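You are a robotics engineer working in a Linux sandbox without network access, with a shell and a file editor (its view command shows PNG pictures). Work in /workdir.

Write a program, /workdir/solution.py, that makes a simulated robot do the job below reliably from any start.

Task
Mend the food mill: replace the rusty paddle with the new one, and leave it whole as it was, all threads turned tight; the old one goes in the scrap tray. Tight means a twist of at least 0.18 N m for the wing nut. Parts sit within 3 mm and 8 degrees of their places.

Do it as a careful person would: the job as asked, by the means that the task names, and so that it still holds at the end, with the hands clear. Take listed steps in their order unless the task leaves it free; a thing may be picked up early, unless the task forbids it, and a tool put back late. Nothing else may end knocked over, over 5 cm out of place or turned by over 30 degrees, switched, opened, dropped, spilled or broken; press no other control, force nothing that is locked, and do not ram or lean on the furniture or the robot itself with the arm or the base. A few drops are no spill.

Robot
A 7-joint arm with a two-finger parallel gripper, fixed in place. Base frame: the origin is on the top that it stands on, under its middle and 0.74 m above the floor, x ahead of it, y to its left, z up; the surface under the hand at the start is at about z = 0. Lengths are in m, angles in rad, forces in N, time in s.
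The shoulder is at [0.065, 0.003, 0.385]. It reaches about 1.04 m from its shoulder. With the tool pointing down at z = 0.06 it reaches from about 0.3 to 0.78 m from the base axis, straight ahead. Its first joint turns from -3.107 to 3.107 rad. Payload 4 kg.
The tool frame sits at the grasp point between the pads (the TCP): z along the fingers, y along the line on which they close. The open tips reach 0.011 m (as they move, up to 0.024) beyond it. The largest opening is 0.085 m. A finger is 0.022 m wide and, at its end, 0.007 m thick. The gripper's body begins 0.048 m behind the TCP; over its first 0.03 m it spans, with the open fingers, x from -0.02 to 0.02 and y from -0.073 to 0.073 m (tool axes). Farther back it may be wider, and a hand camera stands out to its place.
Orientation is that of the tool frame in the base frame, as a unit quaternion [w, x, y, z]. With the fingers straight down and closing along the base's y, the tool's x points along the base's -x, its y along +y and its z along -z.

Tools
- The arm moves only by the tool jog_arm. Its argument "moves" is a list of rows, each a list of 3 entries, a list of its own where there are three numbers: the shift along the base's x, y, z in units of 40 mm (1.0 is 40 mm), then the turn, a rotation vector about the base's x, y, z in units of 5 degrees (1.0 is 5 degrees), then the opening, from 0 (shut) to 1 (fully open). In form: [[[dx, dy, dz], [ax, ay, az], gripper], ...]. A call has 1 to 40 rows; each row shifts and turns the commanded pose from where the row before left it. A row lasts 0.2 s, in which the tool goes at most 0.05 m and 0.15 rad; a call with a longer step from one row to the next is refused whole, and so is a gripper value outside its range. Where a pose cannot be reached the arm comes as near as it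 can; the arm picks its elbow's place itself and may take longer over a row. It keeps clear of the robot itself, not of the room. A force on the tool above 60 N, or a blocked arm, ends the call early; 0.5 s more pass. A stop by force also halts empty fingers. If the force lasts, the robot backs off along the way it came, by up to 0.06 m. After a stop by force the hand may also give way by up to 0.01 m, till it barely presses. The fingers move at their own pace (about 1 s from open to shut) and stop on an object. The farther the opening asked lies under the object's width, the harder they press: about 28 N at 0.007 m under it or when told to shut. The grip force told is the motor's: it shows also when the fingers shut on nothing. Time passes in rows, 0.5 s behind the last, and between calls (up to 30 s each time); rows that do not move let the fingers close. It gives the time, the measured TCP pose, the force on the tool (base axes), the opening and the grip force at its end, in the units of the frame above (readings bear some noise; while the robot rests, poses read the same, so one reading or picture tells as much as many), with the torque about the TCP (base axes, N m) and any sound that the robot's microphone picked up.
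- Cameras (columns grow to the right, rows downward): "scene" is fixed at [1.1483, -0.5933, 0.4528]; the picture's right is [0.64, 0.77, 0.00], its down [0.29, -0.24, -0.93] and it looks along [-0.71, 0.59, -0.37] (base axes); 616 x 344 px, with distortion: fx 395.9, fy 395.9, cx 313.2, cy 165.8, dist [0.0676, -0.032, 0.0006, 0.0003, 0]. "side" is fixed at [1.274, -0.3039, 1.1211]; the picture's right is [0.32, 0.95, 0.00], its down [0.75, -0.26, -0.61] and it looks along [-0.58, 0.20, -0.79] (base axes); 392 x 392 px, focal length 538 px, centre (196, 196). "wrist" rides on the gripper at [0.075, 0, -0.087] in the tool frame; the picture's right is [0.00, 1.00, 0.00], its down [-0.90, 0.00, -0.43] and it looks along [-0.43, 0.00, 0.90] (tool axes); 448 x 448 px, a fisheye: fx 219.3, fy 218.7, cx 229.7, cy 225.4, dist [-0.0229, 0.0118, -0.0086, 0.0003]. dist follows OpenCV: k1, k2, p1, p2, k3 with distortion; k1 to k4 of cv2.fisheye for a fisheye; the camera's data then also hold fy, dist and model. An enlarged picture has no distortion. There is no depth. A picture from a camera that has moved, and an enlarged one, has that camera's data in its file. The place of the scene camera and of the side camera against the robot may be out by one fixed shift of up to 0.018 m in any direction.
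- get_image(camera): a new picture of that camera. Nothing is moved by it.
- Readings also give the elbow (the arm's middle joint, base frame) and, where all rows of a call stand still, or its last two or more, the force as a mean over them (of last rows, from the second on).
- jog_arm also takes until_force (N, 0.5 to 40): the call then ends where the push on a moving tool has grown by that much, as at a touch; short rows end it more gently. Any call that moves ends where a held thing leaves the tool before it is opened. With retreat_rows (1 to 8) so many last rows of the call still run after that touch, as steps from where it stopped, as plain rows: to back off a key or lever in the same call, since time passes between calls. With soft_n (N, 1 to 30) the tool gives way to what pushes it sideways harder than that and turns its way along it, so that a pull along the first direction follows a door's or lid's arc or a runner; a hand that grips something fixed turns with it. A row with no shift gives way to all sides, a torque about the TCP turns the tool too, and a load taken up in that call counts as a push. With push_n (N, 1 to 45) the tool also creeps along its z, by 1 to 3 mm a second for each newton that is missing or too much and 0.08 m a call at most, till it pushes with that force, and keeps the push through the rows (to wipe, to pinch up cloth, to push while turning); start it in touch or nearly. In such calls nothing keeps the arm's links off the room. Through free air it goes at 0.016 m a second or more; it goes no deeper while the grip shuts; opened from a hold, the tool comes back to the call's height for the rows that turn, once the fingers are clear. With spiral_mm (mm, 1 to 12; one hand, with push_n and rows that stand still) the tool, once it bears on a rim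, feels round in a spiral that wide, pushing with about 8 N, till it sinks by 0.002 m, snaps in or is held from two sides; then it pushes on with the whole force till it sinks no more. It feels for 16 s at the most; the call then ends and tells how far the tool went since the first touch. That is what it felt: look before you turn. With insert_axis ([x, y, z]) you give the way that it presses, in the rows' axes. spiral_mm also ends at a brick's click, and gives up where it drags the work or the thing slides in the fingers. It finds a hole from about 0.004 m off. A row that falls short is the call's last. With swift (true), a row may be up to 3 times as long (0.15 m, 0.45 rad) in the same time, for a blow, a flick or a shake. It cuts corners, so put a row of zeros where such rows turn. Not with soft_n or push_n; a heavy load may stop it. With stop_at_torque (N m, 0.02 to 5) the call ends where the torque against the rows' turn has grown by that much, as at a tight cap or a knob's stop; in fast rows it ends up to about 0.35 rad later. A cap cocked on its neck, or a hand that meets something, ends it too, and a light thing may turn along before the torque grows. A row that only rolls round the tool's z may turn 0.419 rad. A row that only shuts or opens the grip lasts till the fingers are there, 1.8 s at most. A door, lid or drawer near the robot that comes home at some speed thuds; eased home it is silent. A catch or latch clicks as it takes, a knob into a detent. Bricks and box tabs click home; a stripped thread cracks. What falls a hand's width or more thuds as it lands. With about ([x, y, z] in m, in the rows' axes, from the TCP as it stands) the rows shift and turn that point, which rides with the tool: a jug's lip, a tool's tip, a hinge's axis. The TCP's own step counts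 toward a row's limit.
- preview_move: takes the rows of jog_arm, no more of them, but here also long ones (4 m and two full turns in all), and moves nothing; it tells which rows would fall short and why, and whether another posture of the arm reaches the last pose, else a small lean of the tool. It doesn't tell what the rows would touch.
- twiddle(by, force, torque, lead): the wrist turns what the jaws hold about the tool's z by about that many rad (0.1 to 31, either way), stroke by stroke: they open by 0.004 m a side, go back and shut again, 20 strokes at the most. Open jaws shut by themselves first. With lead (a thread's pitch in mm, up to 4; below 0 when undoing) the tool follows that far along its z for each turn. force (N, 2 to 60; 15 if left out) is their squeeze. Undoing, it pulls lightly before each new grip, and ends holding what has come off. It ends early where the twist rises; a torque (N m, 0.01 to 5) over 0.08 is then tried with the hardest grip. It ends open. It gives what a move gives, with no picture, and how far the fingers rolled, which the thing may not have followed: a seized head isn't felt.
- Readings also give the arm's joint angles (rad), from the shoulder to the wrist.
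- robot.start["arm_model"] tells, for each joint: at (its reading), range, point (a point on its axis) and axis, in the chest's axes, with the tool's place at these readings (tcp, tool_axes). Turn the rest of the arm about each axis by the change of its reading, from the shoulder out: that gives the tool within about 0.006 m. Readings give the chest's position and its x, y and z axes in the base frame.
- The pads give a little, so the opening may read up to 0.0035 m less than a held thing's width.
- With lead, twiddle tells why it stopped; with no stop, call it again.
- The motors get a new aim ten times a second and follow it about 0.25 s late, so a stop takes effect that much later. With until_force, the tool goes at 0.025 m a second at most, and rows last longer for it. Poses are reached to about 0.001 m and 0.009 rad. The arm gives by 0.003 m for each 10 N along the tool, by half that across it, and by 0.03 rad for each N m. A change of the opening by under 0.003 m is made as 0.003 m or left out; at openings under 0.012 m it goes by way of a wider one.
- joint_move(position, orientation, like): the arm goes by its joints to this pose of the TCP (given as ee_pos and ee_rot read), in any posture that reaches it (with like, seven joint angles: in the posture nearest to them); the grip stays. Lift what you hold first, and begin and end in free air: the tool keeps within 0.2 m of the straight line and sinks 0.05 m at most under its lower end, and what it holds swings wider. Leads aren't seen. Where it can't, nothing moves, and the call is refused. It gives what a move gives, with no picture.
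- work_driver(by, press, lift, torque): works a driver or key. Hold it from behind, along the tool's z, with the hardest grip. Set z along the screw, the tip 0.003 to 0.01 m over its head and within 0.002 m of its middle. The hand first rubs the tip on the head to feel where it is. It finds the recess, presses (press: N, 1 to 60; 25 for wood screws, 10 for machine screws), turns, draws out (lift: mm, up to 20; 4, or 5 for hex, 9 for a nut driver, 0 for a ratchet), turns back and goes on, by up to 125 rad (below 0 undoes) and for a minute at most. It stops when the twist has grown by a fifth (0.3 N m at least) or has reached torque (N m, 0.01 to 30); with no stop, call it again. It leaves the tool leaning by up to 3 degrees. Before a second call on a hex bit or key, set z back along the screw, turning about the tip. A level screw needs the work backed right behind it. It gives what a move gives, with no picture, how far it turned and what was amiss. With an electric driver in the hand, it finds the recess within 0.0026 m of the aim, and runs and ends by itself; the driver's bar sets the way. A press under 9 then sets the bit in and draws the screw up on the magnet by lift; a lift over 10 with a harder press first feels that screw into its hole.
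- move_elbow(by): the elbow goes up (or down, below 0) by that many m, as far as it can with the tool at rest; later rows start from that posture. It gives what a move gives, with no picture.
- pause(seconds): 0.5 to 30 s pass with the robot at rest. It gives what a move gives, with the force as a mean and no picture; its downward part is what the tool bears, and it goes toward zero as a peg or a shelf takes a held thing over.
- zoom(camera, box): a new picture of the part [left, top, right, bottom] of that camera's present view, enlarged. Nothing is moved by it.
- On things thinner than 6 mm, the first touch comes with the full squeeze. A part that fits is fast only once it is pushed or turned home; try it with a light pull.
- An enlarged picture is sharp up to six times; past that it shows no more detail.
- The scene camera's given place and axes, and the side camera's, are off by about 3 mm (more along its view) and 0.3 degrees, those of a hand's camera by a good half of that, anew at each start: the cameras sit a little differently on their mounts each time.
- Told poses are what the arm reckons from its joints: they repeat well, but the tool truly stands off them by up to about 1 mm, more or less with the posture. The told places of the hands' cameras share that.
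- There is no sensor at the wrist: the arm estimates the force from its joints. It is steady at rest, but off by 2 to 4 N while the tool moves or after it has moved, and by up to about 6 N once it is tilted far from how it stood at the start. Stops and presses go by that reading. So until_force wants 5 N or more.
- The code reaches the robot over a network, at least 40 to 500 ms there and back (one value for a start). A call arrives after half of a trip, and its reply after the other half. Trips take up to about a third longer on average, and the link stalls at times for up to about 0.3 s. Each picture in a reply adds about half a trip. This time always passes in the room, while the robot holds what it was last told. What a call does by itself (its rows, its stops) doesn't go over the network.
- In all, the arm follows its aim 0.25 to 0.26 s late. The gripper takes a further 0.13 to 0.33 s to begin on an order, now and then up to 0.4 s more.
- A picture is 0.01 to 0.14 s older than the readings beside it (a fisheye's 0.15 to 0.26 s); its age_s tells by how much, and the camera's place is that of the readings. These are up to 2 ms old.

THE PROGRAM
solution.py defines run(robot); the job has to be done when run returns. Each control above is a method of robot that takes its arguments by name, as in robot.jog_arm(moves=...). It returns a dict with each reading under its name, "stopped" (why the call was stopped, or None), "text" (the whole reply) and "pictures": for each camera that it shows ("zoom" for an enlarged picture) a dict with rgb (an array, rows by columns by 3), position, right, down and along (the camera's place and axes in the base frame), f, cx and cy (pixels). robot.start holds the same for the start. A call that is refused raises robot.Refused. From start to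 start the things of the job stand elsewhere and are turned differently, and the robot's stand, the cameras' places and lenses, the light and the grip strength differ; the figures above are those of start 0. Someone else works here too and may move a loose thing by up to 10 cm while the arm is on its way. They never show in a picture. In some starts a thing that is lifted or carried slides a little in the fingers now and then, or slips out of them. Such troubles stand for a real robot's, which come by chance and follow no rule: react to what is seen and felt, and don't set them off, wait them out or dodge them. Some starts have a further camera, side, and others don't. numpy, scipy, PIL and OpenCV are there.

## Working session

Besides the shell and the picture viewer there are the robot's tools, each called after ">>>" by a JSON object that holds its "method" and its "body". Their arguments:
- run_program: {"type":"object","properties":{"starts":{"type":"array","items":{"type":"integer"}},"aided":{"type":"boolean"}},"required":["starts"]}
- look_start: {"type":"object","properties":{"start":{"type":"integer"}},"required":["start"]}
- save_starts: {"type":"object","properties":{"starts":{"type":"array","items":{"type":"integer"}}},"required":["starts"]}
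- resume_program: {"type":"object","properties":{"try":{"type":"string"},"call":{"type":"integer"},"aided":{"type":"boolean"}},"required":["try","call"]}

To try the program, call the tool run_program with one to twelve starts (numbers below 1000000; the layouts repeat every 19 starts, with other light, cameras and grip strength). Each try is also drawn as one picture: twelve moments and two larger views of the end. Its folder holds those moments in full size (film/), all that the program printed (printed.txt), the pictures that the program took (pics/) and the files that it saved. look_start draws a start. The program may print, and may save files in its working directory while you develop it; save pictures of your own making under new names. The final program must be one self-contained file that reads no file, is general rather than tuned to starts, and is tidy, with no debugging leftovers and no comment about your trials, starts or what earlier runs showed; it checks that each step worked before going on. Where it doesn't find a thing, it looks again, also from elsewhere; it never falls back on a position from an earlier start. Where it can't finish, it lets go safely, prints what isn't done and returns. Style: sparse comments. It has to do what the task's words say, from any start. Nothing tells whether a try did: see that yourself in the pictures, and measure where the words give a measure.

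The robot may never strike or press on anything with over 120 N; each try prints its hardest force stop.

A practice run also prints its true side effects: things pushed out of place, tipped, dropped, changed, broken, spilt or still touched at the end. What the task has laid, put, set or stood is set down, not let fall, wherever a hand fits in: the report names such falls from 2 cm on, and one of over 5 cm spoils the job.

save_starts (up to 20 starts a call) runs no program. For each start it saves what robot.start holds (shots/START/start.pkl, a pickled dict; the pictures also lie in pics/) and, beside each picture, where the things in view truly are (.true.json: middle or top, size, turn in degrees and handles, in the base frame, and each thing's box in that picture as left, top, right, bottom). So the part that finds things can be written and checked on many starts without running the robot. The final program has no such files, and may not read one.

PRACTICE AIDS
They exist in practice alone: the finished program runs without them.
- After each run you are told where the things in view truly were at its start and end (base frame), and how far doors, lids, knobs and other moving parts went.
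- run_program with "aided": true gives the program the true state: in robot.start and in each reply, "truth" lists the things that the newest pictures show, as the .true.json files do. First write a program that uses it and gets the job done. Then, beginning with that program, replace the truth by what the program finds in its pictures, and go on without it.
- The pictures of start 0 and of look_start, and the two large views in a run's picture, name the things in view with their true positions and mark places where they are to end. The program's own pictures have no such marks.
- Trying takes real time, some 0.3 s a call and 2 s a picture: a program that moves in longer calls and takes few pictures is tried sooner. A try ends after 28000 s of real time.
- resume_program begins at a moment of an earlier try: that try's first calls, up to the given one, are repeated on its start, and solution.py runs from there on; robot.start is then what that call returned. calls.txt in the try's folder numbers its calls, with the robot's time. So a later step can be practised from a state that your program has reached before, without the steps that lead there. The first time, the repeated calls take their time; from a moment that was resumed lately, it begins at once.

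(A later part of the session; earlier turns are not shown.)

>>> {"method": "run_program", "body": {"starts": [0,2,3,5,6,8,9,10]}}

```text
start 0: the program ran to its end; ended at 2092 s after 823 calls; force stops 0; side effects: none; picture: runs/021_start0/film.png
truly, at the start (base frame, m): new paddle middle [0.462, 0.11, 0.042], turned -90.0 degrees; red bridge middle [0.537, -0.099, 0.103], turned 135.0 degrees; mill crank middle [0.545, -0.07, 0.135], turned 75.0 degrees; wing nut middle [0.607, -0.168, 0.118], turned 135.0 degrees; wing nut middle [0.468, -0.03, 0.118], turned 135.0 degrees; rusty paddle middle [0.537, -0.099, 0.086], turned 75.0 degrees; scrap top [0.66, -0.236, 0.004], turned -37.0 degrees
truly, at the end (base frame, m): new paddle middle [0.462, 0.11, 0.042], turned -90.0 degrees; red bridge middle [0.537, -0.099, 0.103], turned 135.0 degrees; mill crank middle [0.509, -0.076, 0.091], turned -99.0 degrees; wing nut middle [0.607, -0.168, 0.118], turned 135.0 degrees; wing nut middle [0.468, -0.03, 0.118], turned 135.0 degrees; rusty paddle middle [0.536, -0.099, 0.086], turned 76.0 degrees; scrap top [0.671, -0.245, 0.004], turned -36.0 degrees; scrap tray middle [0.671, -0.245, 0.011], turned -36.0 degrees; leaflet middle [0.361, -0.335, 0.133], turned 127.0 degrees
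Trouble with the crank off: the fingers find no hold on the crank.
Trouble with the crank off: the fingers find no hold on the crank.
Trouble with the crank off: the fingers find no hold on the crank.
Trouble with the crank off: the fingers find no hold on the crank.
Trouble with the crank off: the fingers find no hold on the crank.
Not done: the crank off.

start 2: the program ran to its end; ended at 969 s after 372 calls; force stops 0; side effects: none; picture: runs/021_start2/film.png
truly, at the start (base frame, m): new paddle middle [0.385, 0.113, 0.042], turned 160.0 degrees; red bridge middle [0.573, -0.064, 0.103], turned 135.0 degrees; mill crank middle [0.58, -0.035, 0.135], turned 75.0 degrees; wing nut middle [0.642, -0.133, 0.118], turned 135.0 degrees; wing nut middle [0.503, 0.006, 0.118], turned 135.0 degrees; rusty paddle middle [0.573, -0.064, 0.086], turned 75.0 degrees; scrap top [0.757, -0.247, 0.004], turned 135.0 degrees
truly, at the end (base frame, m): new paddle middle [0.385, 0.113, 0.042], turned 160.0 degrees; red bridge middle [0.573, -0.064, 0.103], turned 135.0 degrees; mill crank middle [0.623, 0.24, 0.024], turned 72.0 degrees; wing nut middle [0.642, -0.133, 0.118], turned 135.0 degrees; wing nut middle [0.503, 0.006, 0.118], turned 135.0 degrees; rusty paddle middle [0.573, -0.064, 0.086], turned 75.0 degrees; scrap top [0.757, -0.247, 0.004], turned 135.0 degrees; scrap tray middle [0.757, -0.247, 0.011], turned 135.0 degrees; leaflet middle [0.431, -0.362, 0.133], turned 151.0 degrees
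Trouble with the crank off: the fingers find no hold on the crank.
Trouble with the crank off: the fingers find no hold on the crank.
Trouble with the crank off: the fingers find no hold on the crank.
Trouble with the crank off: the fingers find no hold on the crank.
Trouble with the crank off: the fingers find no hold on the crank.
Not done: the crank off.

start 3: the program ran to its end; ended at 200 s after 91 calls; force stops 0; side effects: none; picture: runs/021_start3/film.png
truly, at the start (base frame, m): new paddle middle [0.395, 0.128, 0.042], turned 20.0 degrees; red bridge middle [0.502, -0.134, 0.103], turned 135.0 degrees; mill crank middle [0.51, -0.106, 0.135], turned 75.0 degrees; wing nut middle [0.571, -0.204, 0.118], turned 135.0 degrees; wing nut middle [0.433, -0.065, 0.118], turned 135.0 degrees; rusty paddle middle [0.502, -0.134, 0.086], turned 75.0 degrees; scrap top [0.648, -0.26, 0.004], turned -154.0 degrees
truly, at the end (base frame, m): new paddle middle [0.395, 0.128, 0.042], turned 20.0 degrees; red bridge middle [0.502, -0.134, 0.103], turned 135.0 degrees; mill crank middle [0.542, 0.121, 0.024], turned -115.0 degrees; wing nut middle [0.571, -0.204, 0.118], turned 135.0 degrees; wing nut middle [0.433, -0.065, 0.118], turned 135.0 degrees; rusty paddle middle [0.502, -0.135, 0.086], turned 79.0 degrees; scrap top [0.648, -0.26, 0.004], turned -154.0 degrees
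Trouble with the crank off: the hand met something: stopped in row 9: the arm was blocked (upper arm on something outside); the commanded pose is now the measured one.
The hand could not withdraw: the hand met something: stopped in row 3: the arm was blocked (upper arm on something outside); the commanded pose is now the measured one.
Trouble with the crank off: the hand fell short of its goal.
Trouble with the crank off: the hand fell short of its goal.
Trouble with the crank off: the hand fell short of its goal.
Trouble with the crank off: the hand fell short of its goal.
Not done: the crank off.

start 5: the program ran to its end; ended at 197 s after 77 calls; force stops 0; side effects: fm crank is still touched; picture: runs/021_start5/film.png
truly, at the start (base frame, m): new paddle middle [0.54, 0.064, 0.042], turned -70.0 degrees; red bridge middle [0.573, -0.134, 0.103], turned 135.0 degrees; mill crank middle [0.58, -0.106, 0.135], turned 75.0 degrees; wing nut middle [0.642, -0.204, 0.118], turned 135.0 degrees; wing nut middle [0.503, -0.065, 0.118], turned 135.0 degrees; rusty paddle middle [0.573, -0.134, 0.086], turned 75.0 degrees; scrap top [0.757, -0.318, 0.004], turned 135.0 degrees; leaflet middle [0.357, -0.376, 0.133], turned 137.0 degrees
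truly, at the end (base frame, m): new paddle middle [0.54, 0.064, 0.042], turned -70.0 degrees; red bridge middle [0.573, -0.134, 0.103], turned 135.0 degrees; mill crank middle [0.434, 0.195, 0.099], turned 105.0 degrees; wing nut middle [0.642, -0.204, 0.118], turned 135.0 degrees; wing nut middle [0.503, -0.065, 0.118], turned 135.0 degrees; rusty paddle middle [0.573, -0.134, 0.086], turned 75.0 degrees; scrap top [0.757, -0.318, 0.004], turned 135.0 degrees
Trouble with the crank off: the hand fell short of its goal.
The hand could not withdraw: the hand fell short of its goal.
Not done: the crank off.

start 6: the program ran to its end; ended at 167 s after 74 calls; force stops 0; side effects: fm crank is still touched; picture: runs/021_start6/film.png
truly, at the start (base frame, m): new paddle middle [0.638, 0.012, 0.042], turned -129.0 degrees; red bridge middle [0.643, -0.205, 0.103], turned 135.0 degrees; mill crank middle [0.651, -0.176, 0.135], turned 75.0 degrees; wing nut middle [0.713, -0.274, 0.118], turned 135.0 degrees; wing nut middle [0.574, -0.136, 0.118], turned 135.0 degrees; rusty paddle middle [0.643, -0.205, 0.086], turned 75.0 degrees; scrap top [0.782, -0.332, 0.004], turned 149.0 degrees
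truly, at the end (base frame, m): new paddle middle [0.638, 0.012, 0.042], turned -129.0 degrees; red bridge middle [0.643, -0.205, 0.103], turned 135.0 degrees; mill crank middle [0.37, -0.195, 0.124], turned -153.0 degrees; wing nut middle [0.713, -0.274, 0.118], turned 135.0 degrees; wing nut middle [0.574, -0.136, 0.118], turned 135.0 degrees; rusty paddle middle [0.643, -0.205, 0.086], turned 75.0 degrees; scrap top [0.782, -0.332, 0.004], turned 149.0 degrees; leaflet middle [0.467, -0.547, 0.133], turned 132.0 degrees
Trouble with the crank off: the hand fell short of its goal.
The hand could not withdraw: the hand fell short of its goal.
Not done: the crank off.

start 8: the program ran to its end; ended at 131 s after 71 calls; force stops 0; side effects: fm crank is still touched; picture: runs/021_start8/film.png
truly, at the start (base frame, m): new paddle middle [0.542, -0.02, 0.042], turned 68.0 degrees; red bridge middle [0.502, -0.205, 0.103], turned 135.0 degrees; mill crank middle [0.51, -0.176, 0.135], turned 75.0 degrees; wing nut middle [0.571, -0.274, 0.118], turned 135.0 degrees; wing nut middle [0.433, -0.136, 0.118], turned 135.0 degrees; rusty paddle middle [0.502, -0.205, 0.086], turned 75.0 degrees; scrap top [0.686, -0.389, 0.004], turned 135.0 degrees; leaflet middle [0.287, -0.378, 0.133], turned 153.0 degrees
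truly, at the end (base frame, m): new paddle middle [0.534, -0.017, 0.042], turned 59.0 degrees; red bridge middle [0.502, -0.205, 0.103], turned 135.0 degrees; mill crank middle [0.499, -0.054, 0.039], turned 176.0 degrees; wing nut middle [0.571, -0.274, 0.118], turned 135.0 degrees; wing nut middle [0.433, -0.136, 0.118], turned 135.0 degrees; rusty paddle middle [0.502, -0.205, 0.086], turned 75.0 degrees; scrap top [0.686, -0.389, 0.004], turned 135.0 degrees; leaflet middle [0.287, -0.378, 0.133], turned 153.0 degrees; scrap tray middle [0.686, -0.389, 0.011], turned 135.0 degrees
Trouble with the crank off: row 19 steps farther than a row can; nothing moved.
The hand could not withdraw: row 19 steps farther than a row can; nothing moved.
Not done: the crank off.

start 9: the program ran to its end; ended at 3238 s after 1131 calls; force stops 0; side effects: none; picture: runs/021_start9/film.png
truly, at the start (base frame, m): new paddle middle [0.455, 0.083, 0.042], turned -153.0 degrees; red bridge middle [0.537, -0.099, 0.103], turned 135.0 degrees; mill crank middle [0.545, -0.07, 0.135], turned 75.0 degrees; wing nut middle [0.607, -0.168, 0.118], turned 135.0 degrees; wing nut middle [0.468, -0.03, 0.118], turned 135.0 degrees; rusty paddle middle [0.537, -0.099, 0.086], turned 75.0 degrees; scrap top [0.721, -0.283, 0.004], turned 135.0 degrees
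truly, at the end (base frame, m): new paddle middle [0.455, 0.083, 0.042], turned -153.0 degrees; red bridge middle [0.537, -0.099, 0.103], turned 135.0 degrees; mill crank middle [0.51, -0.054, 0.086], turned -62.0 degrees; wing nut middle [0.607, -0.168, 0.118], turned 135.0 degrees; wing nut middle [0.468, -0.03, 0.118], turned 135.0 degrees; rusty paddle middle [0.538, -0.098, 0.086], turned 79.0 degrees; scrap top [0.744, -0.303, 0.004], turned 136.0 degrees; leaflet middle [0.4, -0.404, 0.133], turned 145.0 degrees; scrap tray middle [0.744, -0.303, 0.011], turned 136.0 degrees
Trouble with the crank off: the fingers find no hold on the crank.
Trouble with the crank off: the fingers find no hold on the crank.
Trouble with the crank off: the fingers find no hold on the crank.
Trouble with the crank off: the fingers find no hold on the crank.
Trouble with the crank off: the fingers find no hold on the crank.
Not done: the crank off.

start 10: the program ran to its end; ended at 1867 s after 792 calls; force stops 0; side effects: none; picture: runs/021_start10/film.png
truly, at the start (base frame, m): new paddle middle [0.662, 0.485, 0.042], turned 48.0 degrees; red bridge middle [0.467, 0.382, 0.103], turned 45.0 degrees; mill crank middle [0.495, 0.374, 0.135], turned -15.0 degrees; wing nut middle [0.397, 0.312, 0.118], turned 45.0 degrees; wing nut middle [0.536, 0.451, 0.118], turned 45.0 degrees; rusty paddle middle [0.467, 0.382, 0.086], turned -15.0 degrees; scrap top [0.375, 0.228, 0.004], turned 125.0 degrees; scrap tray middle [0.375, 0.228, 0.011], turned 125.0 degrees
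truly, at the end (base frame, m): new paddle middle [0.662, 0.485, 0.042], turned 48.0 degrees; red bridge middle [0.467, 0.382, 0.103], turned 45.0 degrees; mill crank middle [0.497, 0.372, 0.087], turned 64.0 degrees; wing nut middle [0.397, 0.312, 0.118], turned 46.0 degrees; wing nut middle [0.536, 0.451, 0.118], turned 45.0 degrees; rusty paddle middle [0.466, 0.382, 0.086], turned -16.0 degrees; scrap top [0.37, 0.238, 0.004], turned 125.0 degrees; scrap tray middle [0.37, 0.238, 0.011], turned 125.0 degrees; leaflet middle [0.35, 0.634, 0.133], turned 34.0 degrees
Trouble with the crank off: the fingers find no hold on the crank.
Trouble with the crank off: the fingers find no hold on the crank.
Trouble with the crank off: the hand fell short of its goal.
Trouble with the crank off: the hand fell short of its goal.
Trouble with the crank off: the hand fell short of its goal.
Not done: the crank off.
```

```bash
cd /workdir; for s in 3 5 6 8; do echo "=== $s"; awk '/DROP/{f=1} f' runs/021_start$s/log.txt | grep -v settled | cut -c1-330 | head -42; done
```

```text
=== 3
[  45   87.6] DROP crank (516.1,-103.1,142.2 y68.5 t0.4) r 36
[  46   89.4]   grip 70 gap 70.0 F [-0.2 -1.8 -1.2] T 0.09 j [-0.09  0.67  0.21  1.76 -0.3   0.73 -1.47]
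[  46   89.4] ! set_down Lost dev drop
[  47   90.7] > hunt crank
[  55  103.0]   discover CRANK_BODY [0.38 0.37 0.37 0.35] (541.9,-94.2,78.6 y132.7 t80.6) near [525. -83.   0.] pics [20, 21, 22]
[  61  118.8]   discover CRANK_BODY [0.57 0.37 0.31 0.25] (519.3,-95.9,60.4 y107.7 t69.0) near [ 502. -135.    0.] pics [23, 24, 25]
[  62  118.8]   match CRANK_BODY 0.57 (519.3,-95.5,60.3 y107.7 t69.0) pic 26
[  62  118.8] > take crank
[  62  118.8]   plan ('(68.3,-7.6,38.3 y146.1 t111.0)', 40)
[  64  134.0]   match CRANK_BODY 0.59 (518.8,-95.3,60.3 y107.8 t69.0) pic 27
[  66  141.3]     jog_arm {'until_force': 9} n 25 [486.6 -83.2 130.8] F [ 0.2 -1.5 -0.3] T 0.15 gap 40.3 |  | 
[  68  144.4]   grip 0 gap 22.4 F [ 0.1 -1.5 -0.1] T 0.15 j [ 0.    0.7   0.3   1.9  -0.35  0.59 -1.82]
[  68  144.4] > lift 
[  69  147.1] > stand_up crank
[  72  161.7]     jog_arm {'until_force': 6} n 19 [517.9  88.7  42. ] F [-0.7 -2.1 -1.3] T 0.37 gap 22.4 | stopped in row 19: the force on the tool changed by as much as was asked; the commanded po | 
[  72  161.7] > release 
[  73  163.4]   grip 53 gap 53.5 F [-0.3 -2.9 -1.1] T 0.53 j [-0.31  1.52 -0.06  2.32  0.71 -1.62  0.53]
[  74  166.2] > hunt crank
[  75  169.7]     jog_arm {} n 28 [493.2  77.1 159.5] F [ 1.  -1.6 -1.6] T 0.62 gap 85.1 |  | out of reach, approached as far as the arm can: row 12 (row 12: joint 4 at its end (1 is at the shoulder); short by 0.005 m and 0.105 rad)
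[  76  172.7]     jog_arm {} n 31 [491.7  79.  166.1] F [ 0.6 -2.2 -1.8] T 0.43 gap 85.1 |  | out of reach, approached as far as the arm can: row 11 (row 11: joint 4 at its end (1 is at the shoulder); short by 0.003 m and 0.087 rad)
[  78  175.9]     jog_arm {} n 31 [488.4  81.8 171.7] F [ 1.2 -1.6 -0.9] T 0.4 gap 85.1 | stopped in row 9: the arm was blocked (upper arm on something outside); the commanded pose | out of reach, approached as far as the arm can: row 9 (row 9: joint 2, 4 at its end (1 is at the shoulder); short by 0.003 m and 0.07 rad)
[  78  175.9] ! hunt Failed the hand met something: stopped in row 9: the arm was blocked (upper arm on something outside); the commanded pose is now the measured one
[  78  175.9] ! stand_up Failed the hand met something: stopped in row 9: the arm was blocked (upper arm on something outside); the commanded pose is now the measured one
[  78  175.9] ! bring Failed the hand met something: stopped in row 9: the arm was blocked (upper arm on something outside); the commanded pose is now the measured one
[  78  175.9] > withdraw 
[  79  177.7]     jog_arm {} n 13 [494.5  96.6 187.8] F [ 0.6 -1.6 -2.7] T 0.49 gap 85.1 | stopped in row 3: the arm was blocked (upper arm on something outside); the commanded pose | 
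[  79  177.7] ! withdraw Failed the hand met something: stopped in row 3: the arm was blocked (upper arm on something outside); the commanded pose is now the measured one
[  79  177.7] > bring crank
[  79  177.7] > take crank
[  79  177.7]   plan ('(24.0,0.0,26.0 y180.0 t180.0)', 53)
[  80  180.2]     jog_arm {} n 26 [499.7  97.5 186.4] F [ 3.1 -3.3 -0.7] T 0.78 gap 53.2 |  | out of reach, approached as far as the arm can: row 8 (row 8: joint 2, 4 at its end (1 is at the shoulder); short by 0.003 m and 0.105 rad)
[  81  182.4]     jog_arm {} n 25 [504.9  99.  185.9] F [ 0.5 -2.5 -1.7] T 0.52 gap 53.2 |  | out of reach, approached as far as the arm can: row 7 (row 7: joint 2, 4 at its end (1 is at the shoulder); short by 0.003 m and 0.105 rad)
[  81  182.4] ! take Short the hand fell short of its goal
[  81  182.4] ! bring Short the hand fell short of its goal
[  81  182.4] > withdraw 
[  82  184.8] > bring crank
[  82  184.8] > take crank
[  82  184.8]   plan ('(24.0,0.0,26.0 y180.0 t180.0)', 53)
[  83  187.2]     jog_arm {} n 26 [510.  100.8 303.7] F [ 1.3 -2.3 -1.8] T 0.57 gap 53.2 |  | out of reach, approached as far as the arm can: row 5 (row 5: joint 2, 4 at its end (1 is at the shoulder); short by 0.008 m and 0.122 rad)
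[  84  189.0]     jog_arm {} n 25 [513.9 102.8 290.3] F [ 0.6 -2.7  0.9] T 0.77 gap 53.2 |  | out of reach, approached as far as the arm can: row 5 (row 5: joint 2, 4 at its end (1 is at the shoulder); short by 0.003 m and 0.052 rad)
[  84  189.0] ! take Short the hand fell short of its goal
[  84  189.0] ! bring Short the hand fell short of its goal
=== 5
[  45   95.2] DROP crank (499.3,-62.6,142.0 y108.1 t0.1) r 103
[  46   97.2]   grip 70 gap 70.1 F [ 0.5 -0.2 -0.4] T -0.08 j [-0.41  0.68 -0.39  1.82  0.26  0.73 -1.36]
[  46   97.2] ! set_down Lost dev drop
[  47   98.7] > hunt crank
[  55  111.7]   discover CRANK_BODY [0.37 0.24 0.22 0.21] (415.6,-22.3,31.9 y-111.9 t98.9) near [493. -42.   0.] pics [20, 21, 22]
[  61  130.1]   discover CRANK_BODY [0.64 0.64 0.64 0.64] (377.5,-128.3,13.6 y72.0 t90.0) near [402. -96.   0.] pics [23, 24, 25]
[  62  130.1]   match CRANK_BODY 0.59 (377.4,-128.5,13.6 y72.2 t90.2) pic 26
[  62  130.1] > take crank
[  62  130.1]   plan ('(56.7,14.6,33.0 y91.3 t89.8)', 41)
[  64  143.1]   match CRANK_BODY 0.59 (377.9,-128.4,13.5 y72.3 t90.1) pic 27
[  66  151.0]     jog_arm {'until_force': 9} n 25 [426.7 -83.9  27.1] F [ 1.4 -0.6 -0.2] T -0.01 gap 41.3 |  | 
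[  68  154.2]   grip 0 gap 22.8 F [ 1.4 -0.6 -0.2] T 0.02 j [-0.39  0.92 -0.22  2.09  0.88  0.23 -0.92]
[  68  154.2] > lift 
[  69  157.0] > stand_up crank
[  70  162.1]     jog_arm {} n 40 [378.7 172.2 182.3] F [ 0.  -0.3 -4. ] T -0.01 gap 22.8 |  | out of reach, approached as far as the arm can: row 20 (row 20: joint 4 at its end (1 is at the shoulder); short by 0.004 m and 0.052 rad)
[  72  173.9]     jog_arm {} n 40 [399.5 194.2 186.9] F [ 0.5  1.2 -2.9] T -0.01 gap 22.8 |  | out of reach, approached as far as the arm can: row 16 (row 16: joint 4 at its end (1 is at the shoulder); short by 0.002 m and 0.052 rad)
[  73  180.3] ! stand_up Short the hand fell short of its goal
[  73  180.3] ! bring Short the hand fell short of its goal
[  73  180.3] > withdraw 
[  73  180.3] > stand_up crank
[  74  184.1]     jog_arm {} n 40 [418.9 212.5 181.8] F [ 0.5  0.1 -2.5] T -0.09 gap 22.8 |  | out of reach, approached as far as the arm can: row 14 (row 14: joint 4 at its end (1 is at the shoulder); short by 0.002 m and 0.052 rad)
[  76  192.3]     jog_arm {} n 40 [428.  220.7 192.2] F [ 0.3  0.1 -2.5] T -0.07 gap 22.8 |  | out of reach, approached as far as the arm can: row 11 (row 11: joint 4 at its end (1 is at the shoulder); short by 0.001 m and 0.052 rad)
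[  77  197.3] ! stand_up Short the hand fell short of its goal
[  77  197.3] ! withdraw Short the hand fell short of its goal
[  77  197.3] end; cpu 33
=== 6
[  43   94.2] DROP crank (557.1,-165.7,141.5 y89.9 t0.2) r 94
[  44   96.2]   grip 70 gap 70.4 F [0.5 1.  1. ] T -0.08 j [-0.02  0.8   0.5   1.57 -0.52  0.93 -0.85]
[  44   96.2] ! set_down Lost dev drop
[  45   97.6] > hunt crank
[  53  110.9]   discover CRANK_BODY [0.62 0.62 0.62 0.62] (525.8,-154.2,15.3 y-131.7 t95.9) near [ 557. -144.    0.] pics [20, 21, 22]
[  54  110.9]   match CRANK_BODY 0.42 (525.7,-153.8,15.3 y-131.8 t95.7) pic 23
[  54  110.9] > take crank
[  54  110.9]   plan ('(57.3,-13.2,26.7 y-88.9 t64.3)', 41)
[  56  124.0]   match CRANK_BODY 0.69 (525.0,-154.4,15.4 y-131.6 t95.7) pic 24
[  58  131.9]     jog_arm {'until_force': 9} n 25 [ 508.1 -215.9   28.2] F [0.8 1.9 2.5] T -0.06 gap 40.7 |  | 
[  65  140.3]   grip 0 gap 22.8 F [0.  4.1 6.9] T -0.27 j [-0.3   0.96  0.1   2.02 -0.32 -0.16 -0.06]
[  65  140.3] > lift 
[  66  143.2] > stand_up crank
[  67  146.7]     jog_arm {} n 40 [ 356.  -183.5  172.6] F [ 1.5  0.6 -0.9] T -0.14 gap 22.8 |  | out of reach, approached as far as the arm can: row 12 (row 12: joint 4 at its end (1 is at the shoulder); short by 0.002 m and 0.07 rad)
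[  69  154.0]     jog_arm {} n 40 [ 351.4 -198.4  178.8] F [ 0.   0.6 -0.8] T -0.12 gap 22.8 |  | out of reach, approached as far as the arm can: row 10 (row 10: joint 4 at its end (1 is at the shoulder); short by 0.002 m and 0.07 rad)
[  70  157.1] ! stand_up Short the hand fell short of its goal
[  70  157.1] ! bring Short the hand fell short of its goal
[  70  157.1] > withdraw 
[  70  157.1] > stand_up crank
[  71  160.1]     jog_arm {} n 40 [ 349.1 -202.8  172.2] F [-0.4 -0.3 -0.9] T -0.12 gap 22.8 |  | out of reach, approached as far as the arm can: row 6 (row 6: joint 4 at its end (1 is at the shoulder); short by 0.002 m and 0.07 rad)
[  73  164.8]     jog_arm {} n 40 [ 347.4 -207.6  173.2] F [-0.2  0.5 -1. ] T -0.17 gap 22.8 |  | out of reach, approached as far as the arm can: row 6 (row 6: joint 4 at its end (1 is at the shoulder); short by 0.002 m and 0.052 rad)
[  74  167.2] ! stand_up Short the hand fell short of its goal
[  74  167.2] ! withdraw Short the hand fell short of its goal
[  74  167.2] end; cpu 25
=== 8
[  43   81.3] DROP crank (498.1,-116.5,141.3 y72.2 t0.2) r 89
[  44   82.9]   grip 70 gap 70.7 F [-0.2  1.   1.1] T 0.1 j [-0.46  0.68 -0.31  1.8   0.2   0.7  -1.82]
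[  44   82.9] ! set_down Lost dev drop
[  45   84.1] > hunt crank
[  53   95.6]   discover CRANK_BODY [0.71 0.71 0.71 0.71] (530.2,-82.4,13.5 y175.1 t91.9) near [476. -47.   0.] pics [20, 21, 22]
[  54   95.6]   match CRANK_BODY 0.60 (530.4,-82.4,13.4 y175.4 t92.1) pic 23
[  54   95.6] > take crank
[  54   95.6]   plan ('(56.8,14.6,32.5 y90.8 t87.9)', 41)
[  58  112.4]   match CRANK_BODY 0.57 (530.6,-82.1,13.4 y175.8 t92.3) pic 24
[  60  119.5]     jog_arm {'until_force': 9} n 25 [477.  -46.1  28. ] F [-0.9  0.3  5.4] T 0.15 gap 40.7 |  | 
[  67  126.3]   grip 0 gap 22.8 F [ 3.8 -1.  17.7] T -0.09 j [-0.18  0.92 -0.1   1.94  0.31  0.29  1.32]
[  67  126.3] > lift 
[  68  128.9] > stand_up crank
[  69  128.9] REFUSED jog_arm row 19 steps farther than a row can; nothing moved
[  69  128.9] > withdraw 
[  69  128.9] > stand_up crank
[  71  130.4] REFUSED jog_arm row 19 steps farther than a row can; nothing moved
[  71  130.4] end; cpu 25
```

```bash
cd /workdir; for s in 0 2 9 10; do echo "=== $s"; awk '/DROP/{f=1} f' runs/021_start$s/log.txt | grep -v "settled" | sed 's/the force on the tool changed.*/force/' | cut -c1-150 | head -50; done
```

```text
=== 0
[  45   90.5] DROP crank (623.4,-86.7,141.3 y45.1 t0.1) r 86
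[  46   92.4]   grip 70 gap 70.1 F [ 0.5  1.  -0.1] T 0.03 j [-0.02  0.86  0.26  1.36 -0.33  0.93 -1.97]
[  46   92.4] ! set_down Lost dev drop
[  47   93.6] > hunt crank
[  55  106.7]   discover CRANK_BODY [0.39 0.35 0.34 0.28] (701.5,-160.3,34.3 y145.0 t77.4) near [639. -71.   0.] pics [20, 21, 22]
[  61  122.7]   discover CRANK_BODY [0.4  0.37 0.36 0.32] (700.5,-163.6,36.2 y143.5 t85.4) near [612. -99.   0.] pics [23, 24, 25]
[  67  138.2]   discover CRANK_BODY [0.64 0.63 0.63 0.63] (705.8,58.4,12.9 y-38.5 t90.6) near [732.  22.   0.] pics [26, 27, 28]
[  68  138.2]   match CRANK_BODY 0.71 (705.5,57.8,12.8 y-38.7 t90.2) pic 29
[  68  138.2] > take crank
[  68  138.2]   plan ('(56.9,12.8,43.7 y90.4 t129.8)', 41)
[  72  154.7]   match CRANK_BODY 0.72 (705.3,58.0,12.7 y-38.7 t90.1) pic 30
[  74  162.1]     jog_arm {'until_force': 9} n 25 [722.5 -12.1  24.3] F [ 2.8 -1.2 -0.4] T 0.31 gap 40.3 |  | 
[  76  165.0]   grip 0 gap 22.9 F [ 2.  -0.9  1.7] T 0.17 j [-0.46  1.25 -0.28  1.35 -0.9   0.51  2.07]
[  76  165.0] > lift 
[  77  167.6] > stand_up crank
[  79  178.7]     jog_arm {'until_force': 6} n 19 [626.5 101.7  51.1] F [ 2.3  0.3 -1.2] T 0.27 gap 22.9 | stopped in row 18: force
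[  79  178.7] > release 
[  80  180.1]   grip 43 gap 42.8 F [ 2.3  0.7 -1.5] T 0.28 j [ 0.22  1.32  0.68  1.01 -1.08  1.49 -0.5 ]
[  81  182.8] > hunt crank
[  89  194.8]   discover CRANK_BODY [0.7 0.7 0.7 0.7] (677.1,125.6,1.2 y-146.1 t0.4) near [652. 108.   0.] pics [32, 33, 34]
[  90  194.8]   match CRANK 0.86 (677.6,125.3,0.1 y-146.0 t0.4) pic 35
[  90  194.8] > take crank
[  90  194.8]   plan ('(24.0,0.0,26.0 y180.0 t180.0)', 53)
[  92  206.2]   match CRANK 0.78 (676.8,125.1,0.4 y-145.9 t0.3) pic 36
[  94  210.1]     jog_arm {'until_force': 9} n 6 [656.3 111.6  25.9] F [ 1.  -0.5  0.9] T 0.09 gap 53.3 |  | 
[  96  211.6]   match CRANK 0.71 (676.7,125.1,0.7 y-145.9 t0.2) pic 37
[  97  213.8]   grip 0 gap 23.9 F [ 1.1 -0.6  1.1] T 0.09 j [ 0.43  1.2   0.53  1.22 -0.66  0.9   0.82]
[  97  213.8] > lift 
[  99  216.5]   match CRANK 0.66 (677.1,126.2,36.5 y-145.7 t0.6) pic 38
[  99  216.5]   match CRANK 0.67 (677.5,126.4,37.1 y-145.7 t1.5) pic 38
[  99  216.5]   hold [24.11 -0.3  25.55] axis [-0.5 -0.4] yaw 179.8 gap 23.9
[  99  216.5] > set_down crank
[ 100  221.7] DROP crank (549.2,-65.5,142.0 y-116.2 t0.2) r 35
[ 101  223.5]   grip 70 gap 70.1 F [ 2.  -0.1 -0.1] T -0.18 j [ 0.12  0.74  0.48  1.69 -0.43  0.83  1.66]
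[ 101  223.5] ! set_down Lost dev drop
[ 102  224.8] > hunt crank
[ 110  237.2]   discover CRANK_BODY [0.32 0.28 0.27 0.26] (556.7,-158.2,99.9 y134.9 t105.2) near [539. -87.   0.] pics [40, 41, 42]
[ 116  253.3]   discover CRANK_BODY [0.18 0.17 0.16 0.15] (534.2,-24.4,110.0 y-169.9 t87.1) near [424.   9.   0.] pics [43, 44, 45]
[ 122  268.9]   discover CRANK_BODY [0.24 0.23 0.21 0.19] (582.6,-30.1,128.9 y159.8 t84.8) near [574. -34.   0.] pics [46, 47, 48]
[ 128  282.8]   discover CRANK_BODY [0.25 0.19 0.18 0.18] (468.5,-25.8,107.7 y-44.8 t172.5) near [499. -34.   0.] pics [49, 50, 51]
[ 134  297.4]   discover CRANK_BODY [0.38 0.38 0.37 0.37] (702.6,-167.8,29.4 y143.8 t94.0) near [612. -99.   0.] pics [52, 53, 54]
[ 140  312.2]   discover CRANK_BODY [0.23 0.22 0.2  0.16] (500.6,-78.1,119.9 y142.0 t97.5) near [462. -99.   0.] pics [55, 56, 57]
[ 146  328.4]   discover CRANK_BODY [0.34 0.31 0.23 0.23] (605.3,-168.6,117.8 y135.0 t173.1) near [ 574. -164.    0.] pics [58, 59, 60]
[ 152  343.5]   discover CRANK_BODY [0.31 0.3  0.29 0.23] (512.7,-100.5,119.4 y-44.2 t110.1) near [ 499. -164.    0.] pics [61, 62, 63]
[ 153  343.5]   match CRANK_BODY 0.25 (704.8,-171.9,29.4 y145.9 t94.0) pic 64
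[ 153  343.5] > take crank
[ 153  343.5]   plan ('(56.5,-13.7,38.1 y59.8 t110.6)', 41)
[ 155  357.8]   match CRANK_BODY 0.14 (697.2,-166.2,29.4 y142.7 t94.0) pic 65
[ 157  363.3]   match CRANK_BODY 0.26 (704.0,-170.1,29.3 y143.1 t93.9) pic 66
[ 157  363.3] > hunt crank
=== 2
[  42   84.2] DROP crank (533.5,-13.8,141.0 y75.9 t0.3) r 62
[  43   86.0]   grip 70 gap 70.4 F [-1.1 -0.4  0.8] T 0.05 j [ 0.42  0.78  0.74  1.76 -0.77  0.9  -1.13]
[  43   86.0] ! set_down Lost dev drop
[  44   87.2] > hunt crank
[  52   99.5]   discover CRANK_BODY [0.29 0.22 0.19 0.17] (500.2,6.3,108.1 y-45.1 t177.8) near [539.   8.   0.] pics [20, 21, 22]
[  58  114.9]   discover CRANK_BODY [0.22 0.2  0.18 0.18] (617.2,6.7,130.1 y161.0 t83.7) near [610.   2.   0.] pics [23, 24, 25]
[  64  130.9]   discover CRANK_BODY [0.33 0.33 0.26 0.25] (574.6,-65.1,116.5 y-45.1 t165.5) near [572. -63.   0.] pics [26, 27, 28]
[  70  146.5]   discover CRANK_BODY [0.29 0.27 0.23 0.22] (563.4,-75.4,119.6 y135.1 t91.9) near [497. -63.   0.] pics [29, 30, 31]
[  76  161.9]   discover CRANK_BODY [0.3  0.29 0.28 0.24] (641.7,-135.2,107.9 y135.2 t175.6) near [647. -63.   0.] pics [32, 33, 34]
[  82  176.1]   discover CRANK_BODY [0.19 0.18 0.17 0.15] (523.5,-136.0,119.2 y136.9 t98.2) near [ 535. -128.    0.] pics [35, 36, 37]
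[  88  191.9]   discover CRANK_BODY [0.39 0.39 0.39 0.36] (802.6,-185.0,31.0 y134.7 t105.6) near [ 703. -123.    0.] pics [38, 39, 40]
[  94  207.3]   discover CRANK_BODY [0.37 0.35 0.34 0.32] (687.4,-299.1,14.7 y135.0 t95.8) near [ 595. -205.    0.] pics [41, 42, 43]
[  95  207.3]   match CRANK_BODY 0.15 (801.6,-188.7,31.0 y133.9 t105.6) pic 44
[  95  207.3] > take crank
[  95  207.3]   plan ('(57.2,-14.4,35.4 y90.9 t99.4)', 41)
[  97  221.1]   match CRANK_BODY 0.20 (802.3,-186.4,31.0 y135.5 t105.8) pic 45
[  99  226.5]   match CRANK_BODY 0.34 (806.9,-189.5,31.0 y135.0 t105.2) pic 46
[  99  226.5]   plan ('(57.2,-14.4,35.5 y90.9 t99.8)', 41)
[ 100  233.8] > UNFOLD [ 0.02  1.52  1.63  1.04 -1.99  1.73 -1.39]
[ 102  242.3]     joint_move {'position': [0.5054445651764957, -0.11518775224718136, 0.42], 'orientation': [np.float64(0.0), np.float64(0.992003114682
[ 104  247.3]   match CRANK_BODY 0.20 (802.8,-185.8,31.0 y135.7 t105.0) pic 47
[ 105  250.7]     jog_arm {} n 22 [ 735.4 -173.   170.9] F [-0.5 -1.4  2.3] T -0.13 gap 85.2 |  | out of reach, approached as far as the arm can: row 
[ 107  254.7]   match CRANK_BODY 0.34 (807.0,-189.6,31.0 y134.9 t105.1) pic 48
[ 107  254.7]   plan ('(57.2,-14.4,35.5 y90.9 t99.9)', 41)
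[ 108  259.5]     jog_arm {} n 22 [ 733.8 -172.4  176.3] F [-1.5  0.7  2.1] T 0.05 gap 40.4 |  | out of reach, approached as far as the arm can: row 8
[ 110  264.0]   match CRANK_BODY 0.19 (801.9,-186.6,31.0 y134.1 t105.2) pic 49
[ 111  268.5]     jog_arm {} n 22 [ 734.5 -171.9  172.8] F [-0.7  0.4  2.6] T 0.09 gap 85.2 |  | out of reach, approached as far as the arm can: row 1
[ 113  272.4]   match CRANK_BODY 0.35 (806.9,-189.6,31.0 y134.9 t104.9) pic 50
[ 113  272.4]   plan ('(57.2,-14.4,35.6 y90.9 t100.1)', 41)
[ 114  276.8]     jog_arm {} n 22 [ 734.2 -172.4  175.8] F [-0.2  0.4  1.9] T 0.05 gap 41.2 |  | out of reach, approached as far as the arm can: row 8
[ 116  281.3]   match CRANK_BODY 0.22 (802.1,-185.3,31.0 y135.5 t104.8) pic 51
[ 117  285.0]     jog_arm {} n 22 [ 734.7 -173.2  172.1] F [-2.2 -0.1  2.3] T -0.2 gap 85.2 |  | out of reach, approached as far as the arm can: row 1
[ 119  288.8]   match CRANK_BODY 0.34 (807.0,-189.1,30.9 y134.9 t104.7) pic 52
[ 119  288.8]   plan ('(57.2,-14.4,35.6 y90.8 t100.3)', 41)
[ 120  293.4]     jog_arm {} n 22 [ 734.5 -171.1  176.2] F [-1.9 -0.1  1.2] T 0.07 gap 40.8 |  | out of reach, approached as far as the arm can: row 8
[ 122  297.8]   match CRANK_BODY 0.18 (804.2,-187.5,31.0 y135.7 t104.5) pic 53
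[ 123  301.5]     jog_arm {} n 22 [ 735.4 -171.9  171.9] F [-2.1  1.1  2.3] T 0.02 gap 85.2 |  | out of reach, approached as far as the arm can: row 1
[ 125  305.4]   match CRANK_BODY 0.34 (806.7,-189.5,31.0 y134.9 t104.7) pic 54
[ 125  305.4]   plan ('(57.2,-14.4,35.6 y90.9 t100.3)', 41)
[ 126  309.8]     jog_arm {} n 22 [ 733.8 -172.4  175.9] F [-1.6 -0.3  1.7] T 0.07 gap 41.2 |  | out of reach, approached as far as the arm can: row 8
[ 128  314.2]   match CRANK_BODY 0.21 (802.2,-184.7,31.0 y135.6 t104.4) pic 55
[ 129  318.6]     jog_arm {} n 22 [ 734.3 -172.4  173.3] F [ 0.1 -0.3  0.2] T -0.06 gap 84.8 |  | out of reach, approached as far as the arm can: row 
[ 131  322.5]   match CRANK_BODY 0.34 (807.5,-189.7,31.0 y134.9 t104.6) pic 56
[ 131  322.5]   plan ('(57.2,-14.4,35.6 y90.9 t100.4)', 41)
[ 132  326.6]     jog_arm {} n 22 [ 734.6 -172.4  175.5] F [-2.2 -1.6  1.9] T 0.18 gap 41.2 |  | out of reach, approached as far as the arm can: row 8
[ 134  331.1]   match CRANK_BODY 0.20 (803.0,-186.0,31.0 y135.5 t104.4) pic 57
[ 135  334.6]     jog_arm {} n 22 [ 735.9 -171.9  172.1] F [-0.6 -1.5  3.3] T -0.08 gap 85.2 |  | out of reach, approached as far as the arm can: row 
[ 137  338.5]   match CRANK_BODY 0.32 (808.6,-191.0,30.9 y134.9 t104.4) pic 58
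[ 137  338.5]   plan ('(57.2,-14.4,35.7 y90.9 t100.6)', 41)
[ 138  342.6]     jog_arm {} n 22 [ 734.3 -172.8  176.6] F [-1.2 -0.9  1.9] T 0.07 gap 40.8 |  | out of reach, approached as far as the arm can: row 8
=== 9
[  43  101.2] DROP crank (559.3,-55.1,141.0 y65.1 t0.1) r 49
[  44  103.4]   grip 70 gap 70.1 F [0.2 0.5 0.1] T -0.03 j [ 0.25  0.79  0.61  1.65 -0.66  0.9  -1.36]
[  44  103.4] ! set_down Lost dev drop
[  45  105.0] > hunt crank
[  53  120.0]   discover CRANK_BODY [0.52 0.52 0.52 0.52] (601.8,17.6,13.3 y135.0 t92.2) near [568. -36.   0.] pics [20, 21, 22]
[  54  120.0]   match CRANK_BODY 0.42 (601.8,17.5,13.3 y135.1 t92.4) pic 23
[  54  120.0] > take crank
[  54  120.0]   plan ('(57.0,-13.7,27.3 y-89.9 t67.6)', 41)
[  58  139.6]   match CRANK_BODY 0.35 (601.9,17.1,13.3 y135.0 t92.3) pic 24
[  60  148.0]     jog_arm {'until_force': 9} n 25 [542.1  37.8  25.6] F [ 0.9  0.5 -2.2] T 0.06 gap 41.5 |  | 
[  62  151.6]   grip 0 gap 0.0 F [ 0.4  0.6 -0.6] T 0.05 j [ 0.35  1.13  0.27  1.38 -0.07  0.94 -2.5 ]
[  63  153.9]   grip 41 gap 41.3 F [-0.1  0.2 -1.8] T 0.03 j [ 0.35  1.13  0.27  1.38 -0.07  0.94 -2.5 ]
[  64  155.9] > hunt crank
[  72  171.8]   discover CRANK_BODY [0.67 0.67 0.67 0.67] (553.6,50.3,13.9 y-45.7 t91.6) near [594.  41.   0.] pics [26, 27, 28]
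[  73  171.8]   match CRANK_BODY 0.69 (552.8,49.5,13.9 y-45.1 t92.1) pic 29
[  73  171.8]   plan ('(56.7,-14.7,37.8 y88.7 t107.9)', 41)
[  75  184.3]   match CRANK_BODY 0.54 (554.1,50.5,13.8 y-45.8 t92.1) pic 30
[  77  192.8]     jog_arm {'until_force': 9} n 25 [620.9  36.4  25.4] F [-0.3  0.7 -0.1] T 0.11 gap 40.8 |  | 
[  80  197.6]   grip 0 gap 22.8 F [ 0.4  0.  -1.5] T 0.0 j [-0.01  1.31 -0.46  0.98  0.67  1.29  0.26]
[  80  197.6] > lift 
[  81  200.5] > stand_up crank
[  84  215.8]     jog_arm {'until_force': 6} n 18 [625.1 102.   40.6] F [1.5 0.1 0.2] T -0.07 gap 22.8 | stopped in row 18: force
[  84  215.8] > release 
[  85  217.8]   grip 53 gap 53.6 F [ 1.3  2.6 -0.7] T -0.41 j [ 0.84  1.35  0.26  1.84 -1.24 -0.92 -0.13]
[  86  220.8] > hunt crank
[  94  235.4]   discover CRANK_BODY [0.67 0.67 0.67 0.67] (663.0,145.5,0.6 y-119.3 t0.3) near [649. 120.   0.] pics [32, 33, 34]
[  95  235.4]   match CRANK 0.82 (662.9,145.3,0.0 y-119.4 t0.3) pic 35
[  95  235.4] > take crank
[  95  235.4]   plan ('(24.0,0.0,26.0 y180.0 t180.0)', 53)
[  97  249.1]   match CRANK 0.89 (662.6,144.9,0.4 y-119.4 t0.1) pic 36
[ 100  255.2]     jog_arm {'until_force': 9} n 6 [650.8 124.4  26.6] F [ 0.3 -0.5 -0.7] T 0.06 gap 53.2 |  | 
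[ 102  256.8]   match CRANK 0.85 (662.6,144.7,0.4 y-119.4 t0.3) pic 37
[ 103  259.5]   grip 0 gap 24.0 F [ 0.1  0.8 -0.6] T 0.0 j [ 0.34  1.15  0.27  1.23 -0.34  0.81  1.07]
[ 103  259.5] > lift 
[ 105  262.4]   match CRANK 0.83 (661.7,144.4,35.8 y-119.5 t0.5) pic 38
[ 105  262.4]   match CRANK 0.85 (661.9,144.8,36.4 y-119.4 t0.1) pic 38
[ 105  262.4]   hold [23.75  0.27 26.6 ] axis [0.  0.4] yaw -179.7 gap 24.0
[ 105  262.4] > set_down crank
[ 106  267.3] DROP crank (603.5,-17.0,141.8 y-114.3 t0.4) r 105
[ 107  269.6]   grip 70 gap 70.3 F [-0.5 -0.9 -0.3] T 0.03 j [ 0.09  0.78  0.28  1.52 -0.25  0.86  1.42]
[ 107  269.6] ! set_down Lost dev drop
[ 108  271.3] > hunt crank
[ 116  286.0]   discover CRANK_BODY [0.34 0.32 0.29 0.28] (514.6,-47.5,131.2 y-54.9 t111.3) near [593. -38.   0.] pics [40, 41, 42]
[ 122  303.5]   discover CRANK_BODY [0.34 0.34 0.33 0.32] (599.3,-157.2,113.6 y129.7 t149.5) near [613. -99.   0.] pics [43, 44, 45]
[ 128  320.6]   discover CRANK_BODY [0.38 0.31 0.25 0.22] (495.1,-55.6,117.3 y-45.2 t166.5) near [538. -99.   0.] pics [46, 47, 48]
[ 134  336.5]   discover CRANK_BODY [0.32 0.3  0.24 0.22] (468.5,-30.6,116.7 y-44.9 t163.9) near [500. -34.   0.] pics [49, 50, 51]
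[ 140  354.0]   discover CRANK_BODY [0.37 0.36 0.33 0.31] (655.5,-335.3,15.3 y134.7 t101.2) near [ 603. -235.    0.] pics [52, 53, 54]
[ 146  370.9]   discover CRANK_BODY [0.37 0.36 0.31 0.3 ] (608.0,-170.6,117.3 y135.0 t172.7) near [ 575. -164.    0.] pics [55, 56, 57]
[ 152  389.1]   discover CRANK_BODY [0.27 0.19 0.16 0.14] (481.1,-45.2,142.4 y149.4 t87.8) near [396. -20.   0.] pics [58, 59, 60]
[ 158  407.0]   discover CRANK_BODY [0.37 0.36 0.36 0.33] (537.5,-120.4,123.2 y135.1 t93.5) near [463. -99.   0.] pics [61, 62, 63]
=== 10
[  47   84.6] DROP crank (428.6,336.0,141.8 y-8.6 t0.3) r 59
[  48   86.6]   grip 70 gap 70.3 F [-0.8 -0.2  0.5] T 0.13 j [ 0.46  0.78 -0.46  1.63  0.53  0.81  1.82]
[  48   86.6] ! set_down Lost dev drop
[  49   87.8] > hunt crank
[  57  100.5]   discover CRANK_BODY [0.27 0.27 0.27 0.25] (463.1,241.7,21.1 y125.9 t92.3) near [450. 333.   0.] pics [20, 21, 22]
[  63  116.0]   discover CRANK_BODY [0.33 0.31 0.28 0.23] (314.4,280.3,60.2 y36.2 t98.9) near [429. 317.   0.] pics [23, 24, 25]
[  69  131.8]   discover CRANK_BODY [0.28 0.26 0.25 0.25] (459.8,387.4,140.1 y-134.9 t97.6) near [466. 382.   0.] pics [26, 27, 28]
[  75  147.4]   discover CRANK_BODY [0.36 0.35 0.35 0.31] (469.1,231.9,18.5 y125.4 t99.8) near [504. 317.   0.] pics [29, 30, 31]
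[  81  162.0]   discover CRANK_BODY [0.36 0.31 0.29 0.28] (332.2,299.2,34.3 y35.5 t105.9) near [391. 382.   0.] pics [32, 33, 34]
[  87  176.6]   discover CRANK_BODY [0.31 0.22 0.2  0.2 ] (491.3,357.7,122.7 y61.6 t136.2) near [541. 382.   0.] pics [35, 36, 37]
[  93  191.9]   discover CRANK_BODY [0.33 0.31 0.3  0.27] (536.0,452.6,118.6 y-134.6 t173.2) near [518. 509.   0.] pics [38, 39, 40]
[  99  207.0]   discover CRANK_BODY [0.31 0.22 0.21 0.19] (441.3,384.7,119.5 y45.1 t119.0) near [429. 447.   0.] pics [41, 42, 43]
[ 105  221.8]   discover CRANK_BODY [0.31 0.27 0.22 0.2 ] (535.8,453.8,108.0 y-134.9 t178.5) near [504. 447.   0.] pics [44, 45, 46]
[ 106  221.8]   match CRANK_BODY 0.26 (328.6,294.9,34.3 y35.2 t105.7) pic 47
[ 106  221.8] > take crank
[ 106  221.8]   plan ('(57.1,-14.5,31.5 y-89.8 t84.1)', 41)
[ 108  233.8]   match CRANK_BODY 0.26 (329.7,304.9,34.3 y35.6 t105.4) pic 48
[ 110  237.9]   match CRANK_BODY 0.15 (319.5,288.7,34.3 y35.9 t105.9) pic 49
[ 110  237.9] > hunt crank
[ 118  247.0]   discover CRANK_BODY [0.37 0.35 0.35 0.34] (323.6,293.1,8.8 y-144.7 t101.6) near [332. 299.   0.] pics [51, 52, 53]
[ 124  261.8]   discover CRANK_BODY [0.37 0.3  0.28 0.26] (444.8,267.3,17.6 y-54.4 t91.9) near [429. 317.   0.] pics [54, 55, 56]
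[ 130  274.6]   discover CRANK_BODY [0.36 0.36 0.29 0.28] (321.5,290.2,36.5 y34.0 t100.0) near [391. 382.   0.] pics [57, 58, 59]
[ 136  288.3]   discover CRANK_BODY [0.27 0.25 0.25 0.21] (404.5,316.8,107.7 y44.7 t175.6) near [466. 382.   0.] pics [60, 61, 62]
[ 142  303.7]   discover CRANK_BODY [0.36 0.32 0.24 0.24] (471.5,229.9,21.5 y125.9 t100.3) near [504. 317.   0.] pics [63, 64, 65]
[ 148  318.1]   discover CRANK_BODY [0.27 0.23 0.22 0.19] (413.9,547.9,49.6 y-145.6 t117.2) near [429. 447.   0.] pics [66, 67, 68]
[ 154  333.2]   discover CRANK_BODY [0.29 0.21 0.18 0.18] (530.5,409.8,95.4 y-135.3 t154.6) near [541. 382.   0.] pics [69, 70, 71]
[ 160  347.5]   discover CRANK_BODY [0.27 0.26 0.25 0.23] (492.8,410.6,114.8 y45.3 t170.5) near [504. 447.   0.] pics [72, 73, 74]
[ 161  347.5]   match CRANK_BODY 0.09 (445.8,270.2,17.6 y-54.0 t91.9) pic 75
[ 161  347.5]   plan ('(58.2,12.2,41.0 y84.5 t123.1)', 41)
[ 163  358.5]   match CRANK_BODY 0.20 (445.6,263.0,17.6 y-55.2 t91.9) pic 76
[ 165  361.6]   match CRANK_BODY 0.52 (440.1,273.1,17.6 y-54.6 t91.2) pic 77
[ 165  361.6]   plan ('(58.2,12.1,41.1 y84.6 t123.8)', 41)
[ 167  366.0]   match CRANK_BODY 0.17 (441.2,269.2,17.6 y-55.1 t91.2) pic 78
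[ 169  369.2]   match CRANK_BODY 0.53 (439.1,274.5,17.6 y-54.6 t90.7) pic 79
[ 169  369.2]   plan ('(58.2,12.7,40.1 y84.6 t119.3)', 41)
[ 171  373.4]   match CRANK_BODY 0.17 (441.0,269.6,17.6 y-54.9 t90.7) pic 80
[ 173  376.5]   match CRANK_BODY 0.55 (439.5,273.4,17.6 y-54.6 t90.5) pic 81
[ 173  376.5]   plan ('(58.1,12.0,41.3 y84.6 t124.5)', 41)
[ 175  381.0]   match CRANK_BODY 0.17 (441.6,268.3,17.6 y-55.1 t90.5) pic 82
[ 177  384.2]   match CRANK_BODY 0.55 (439.8,273.5,17.6 y-54.6 t90.4) pic 83
[ 177  384.2]   plan ('(58.1,12.0,41.3 y84.6 t124.6)', 41)
[ 179  388.5]   match CRANK_BODY 0.17 (441.1,269.2,17.6 y-55.1 t90.4) pic 84
[ 181  391.7]   match CRANK_BODY 0.49 (453.7,272.9,17.6 y-54.6 t90.4) pic 85
[ 181  391.7]   plan ('(58.1,11.2,42.3 y84.6 t129.6)', 41)
[ 183  396.1]   match CRANK_BODY 0.24 (454.6,269.3,17.6 y-55.2 t90.4) pic 86
[ 185  399.4]   match CRANK_BODY 0.41 (440.4,273.4,17.6 y-54.6 t89.9) pic 87
[ 185  399.4]   plan ('(58.1,11.9,41.4 y84.6 t125.1)', 41)
[ 187  404.0]   match CRANK_BODY 0.17 (441.7,268.0,17.6 y-55.1 t90.0) pic 88
[ 189  407.2]   match CRANK_BODY 0.49 (453.6,273.1,17.6 y-54.5 t90.1) pic 89
[ 189  407.2]   plan ('(58.1,11.2,42.4 y84.6 t129.9)', 41)
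```

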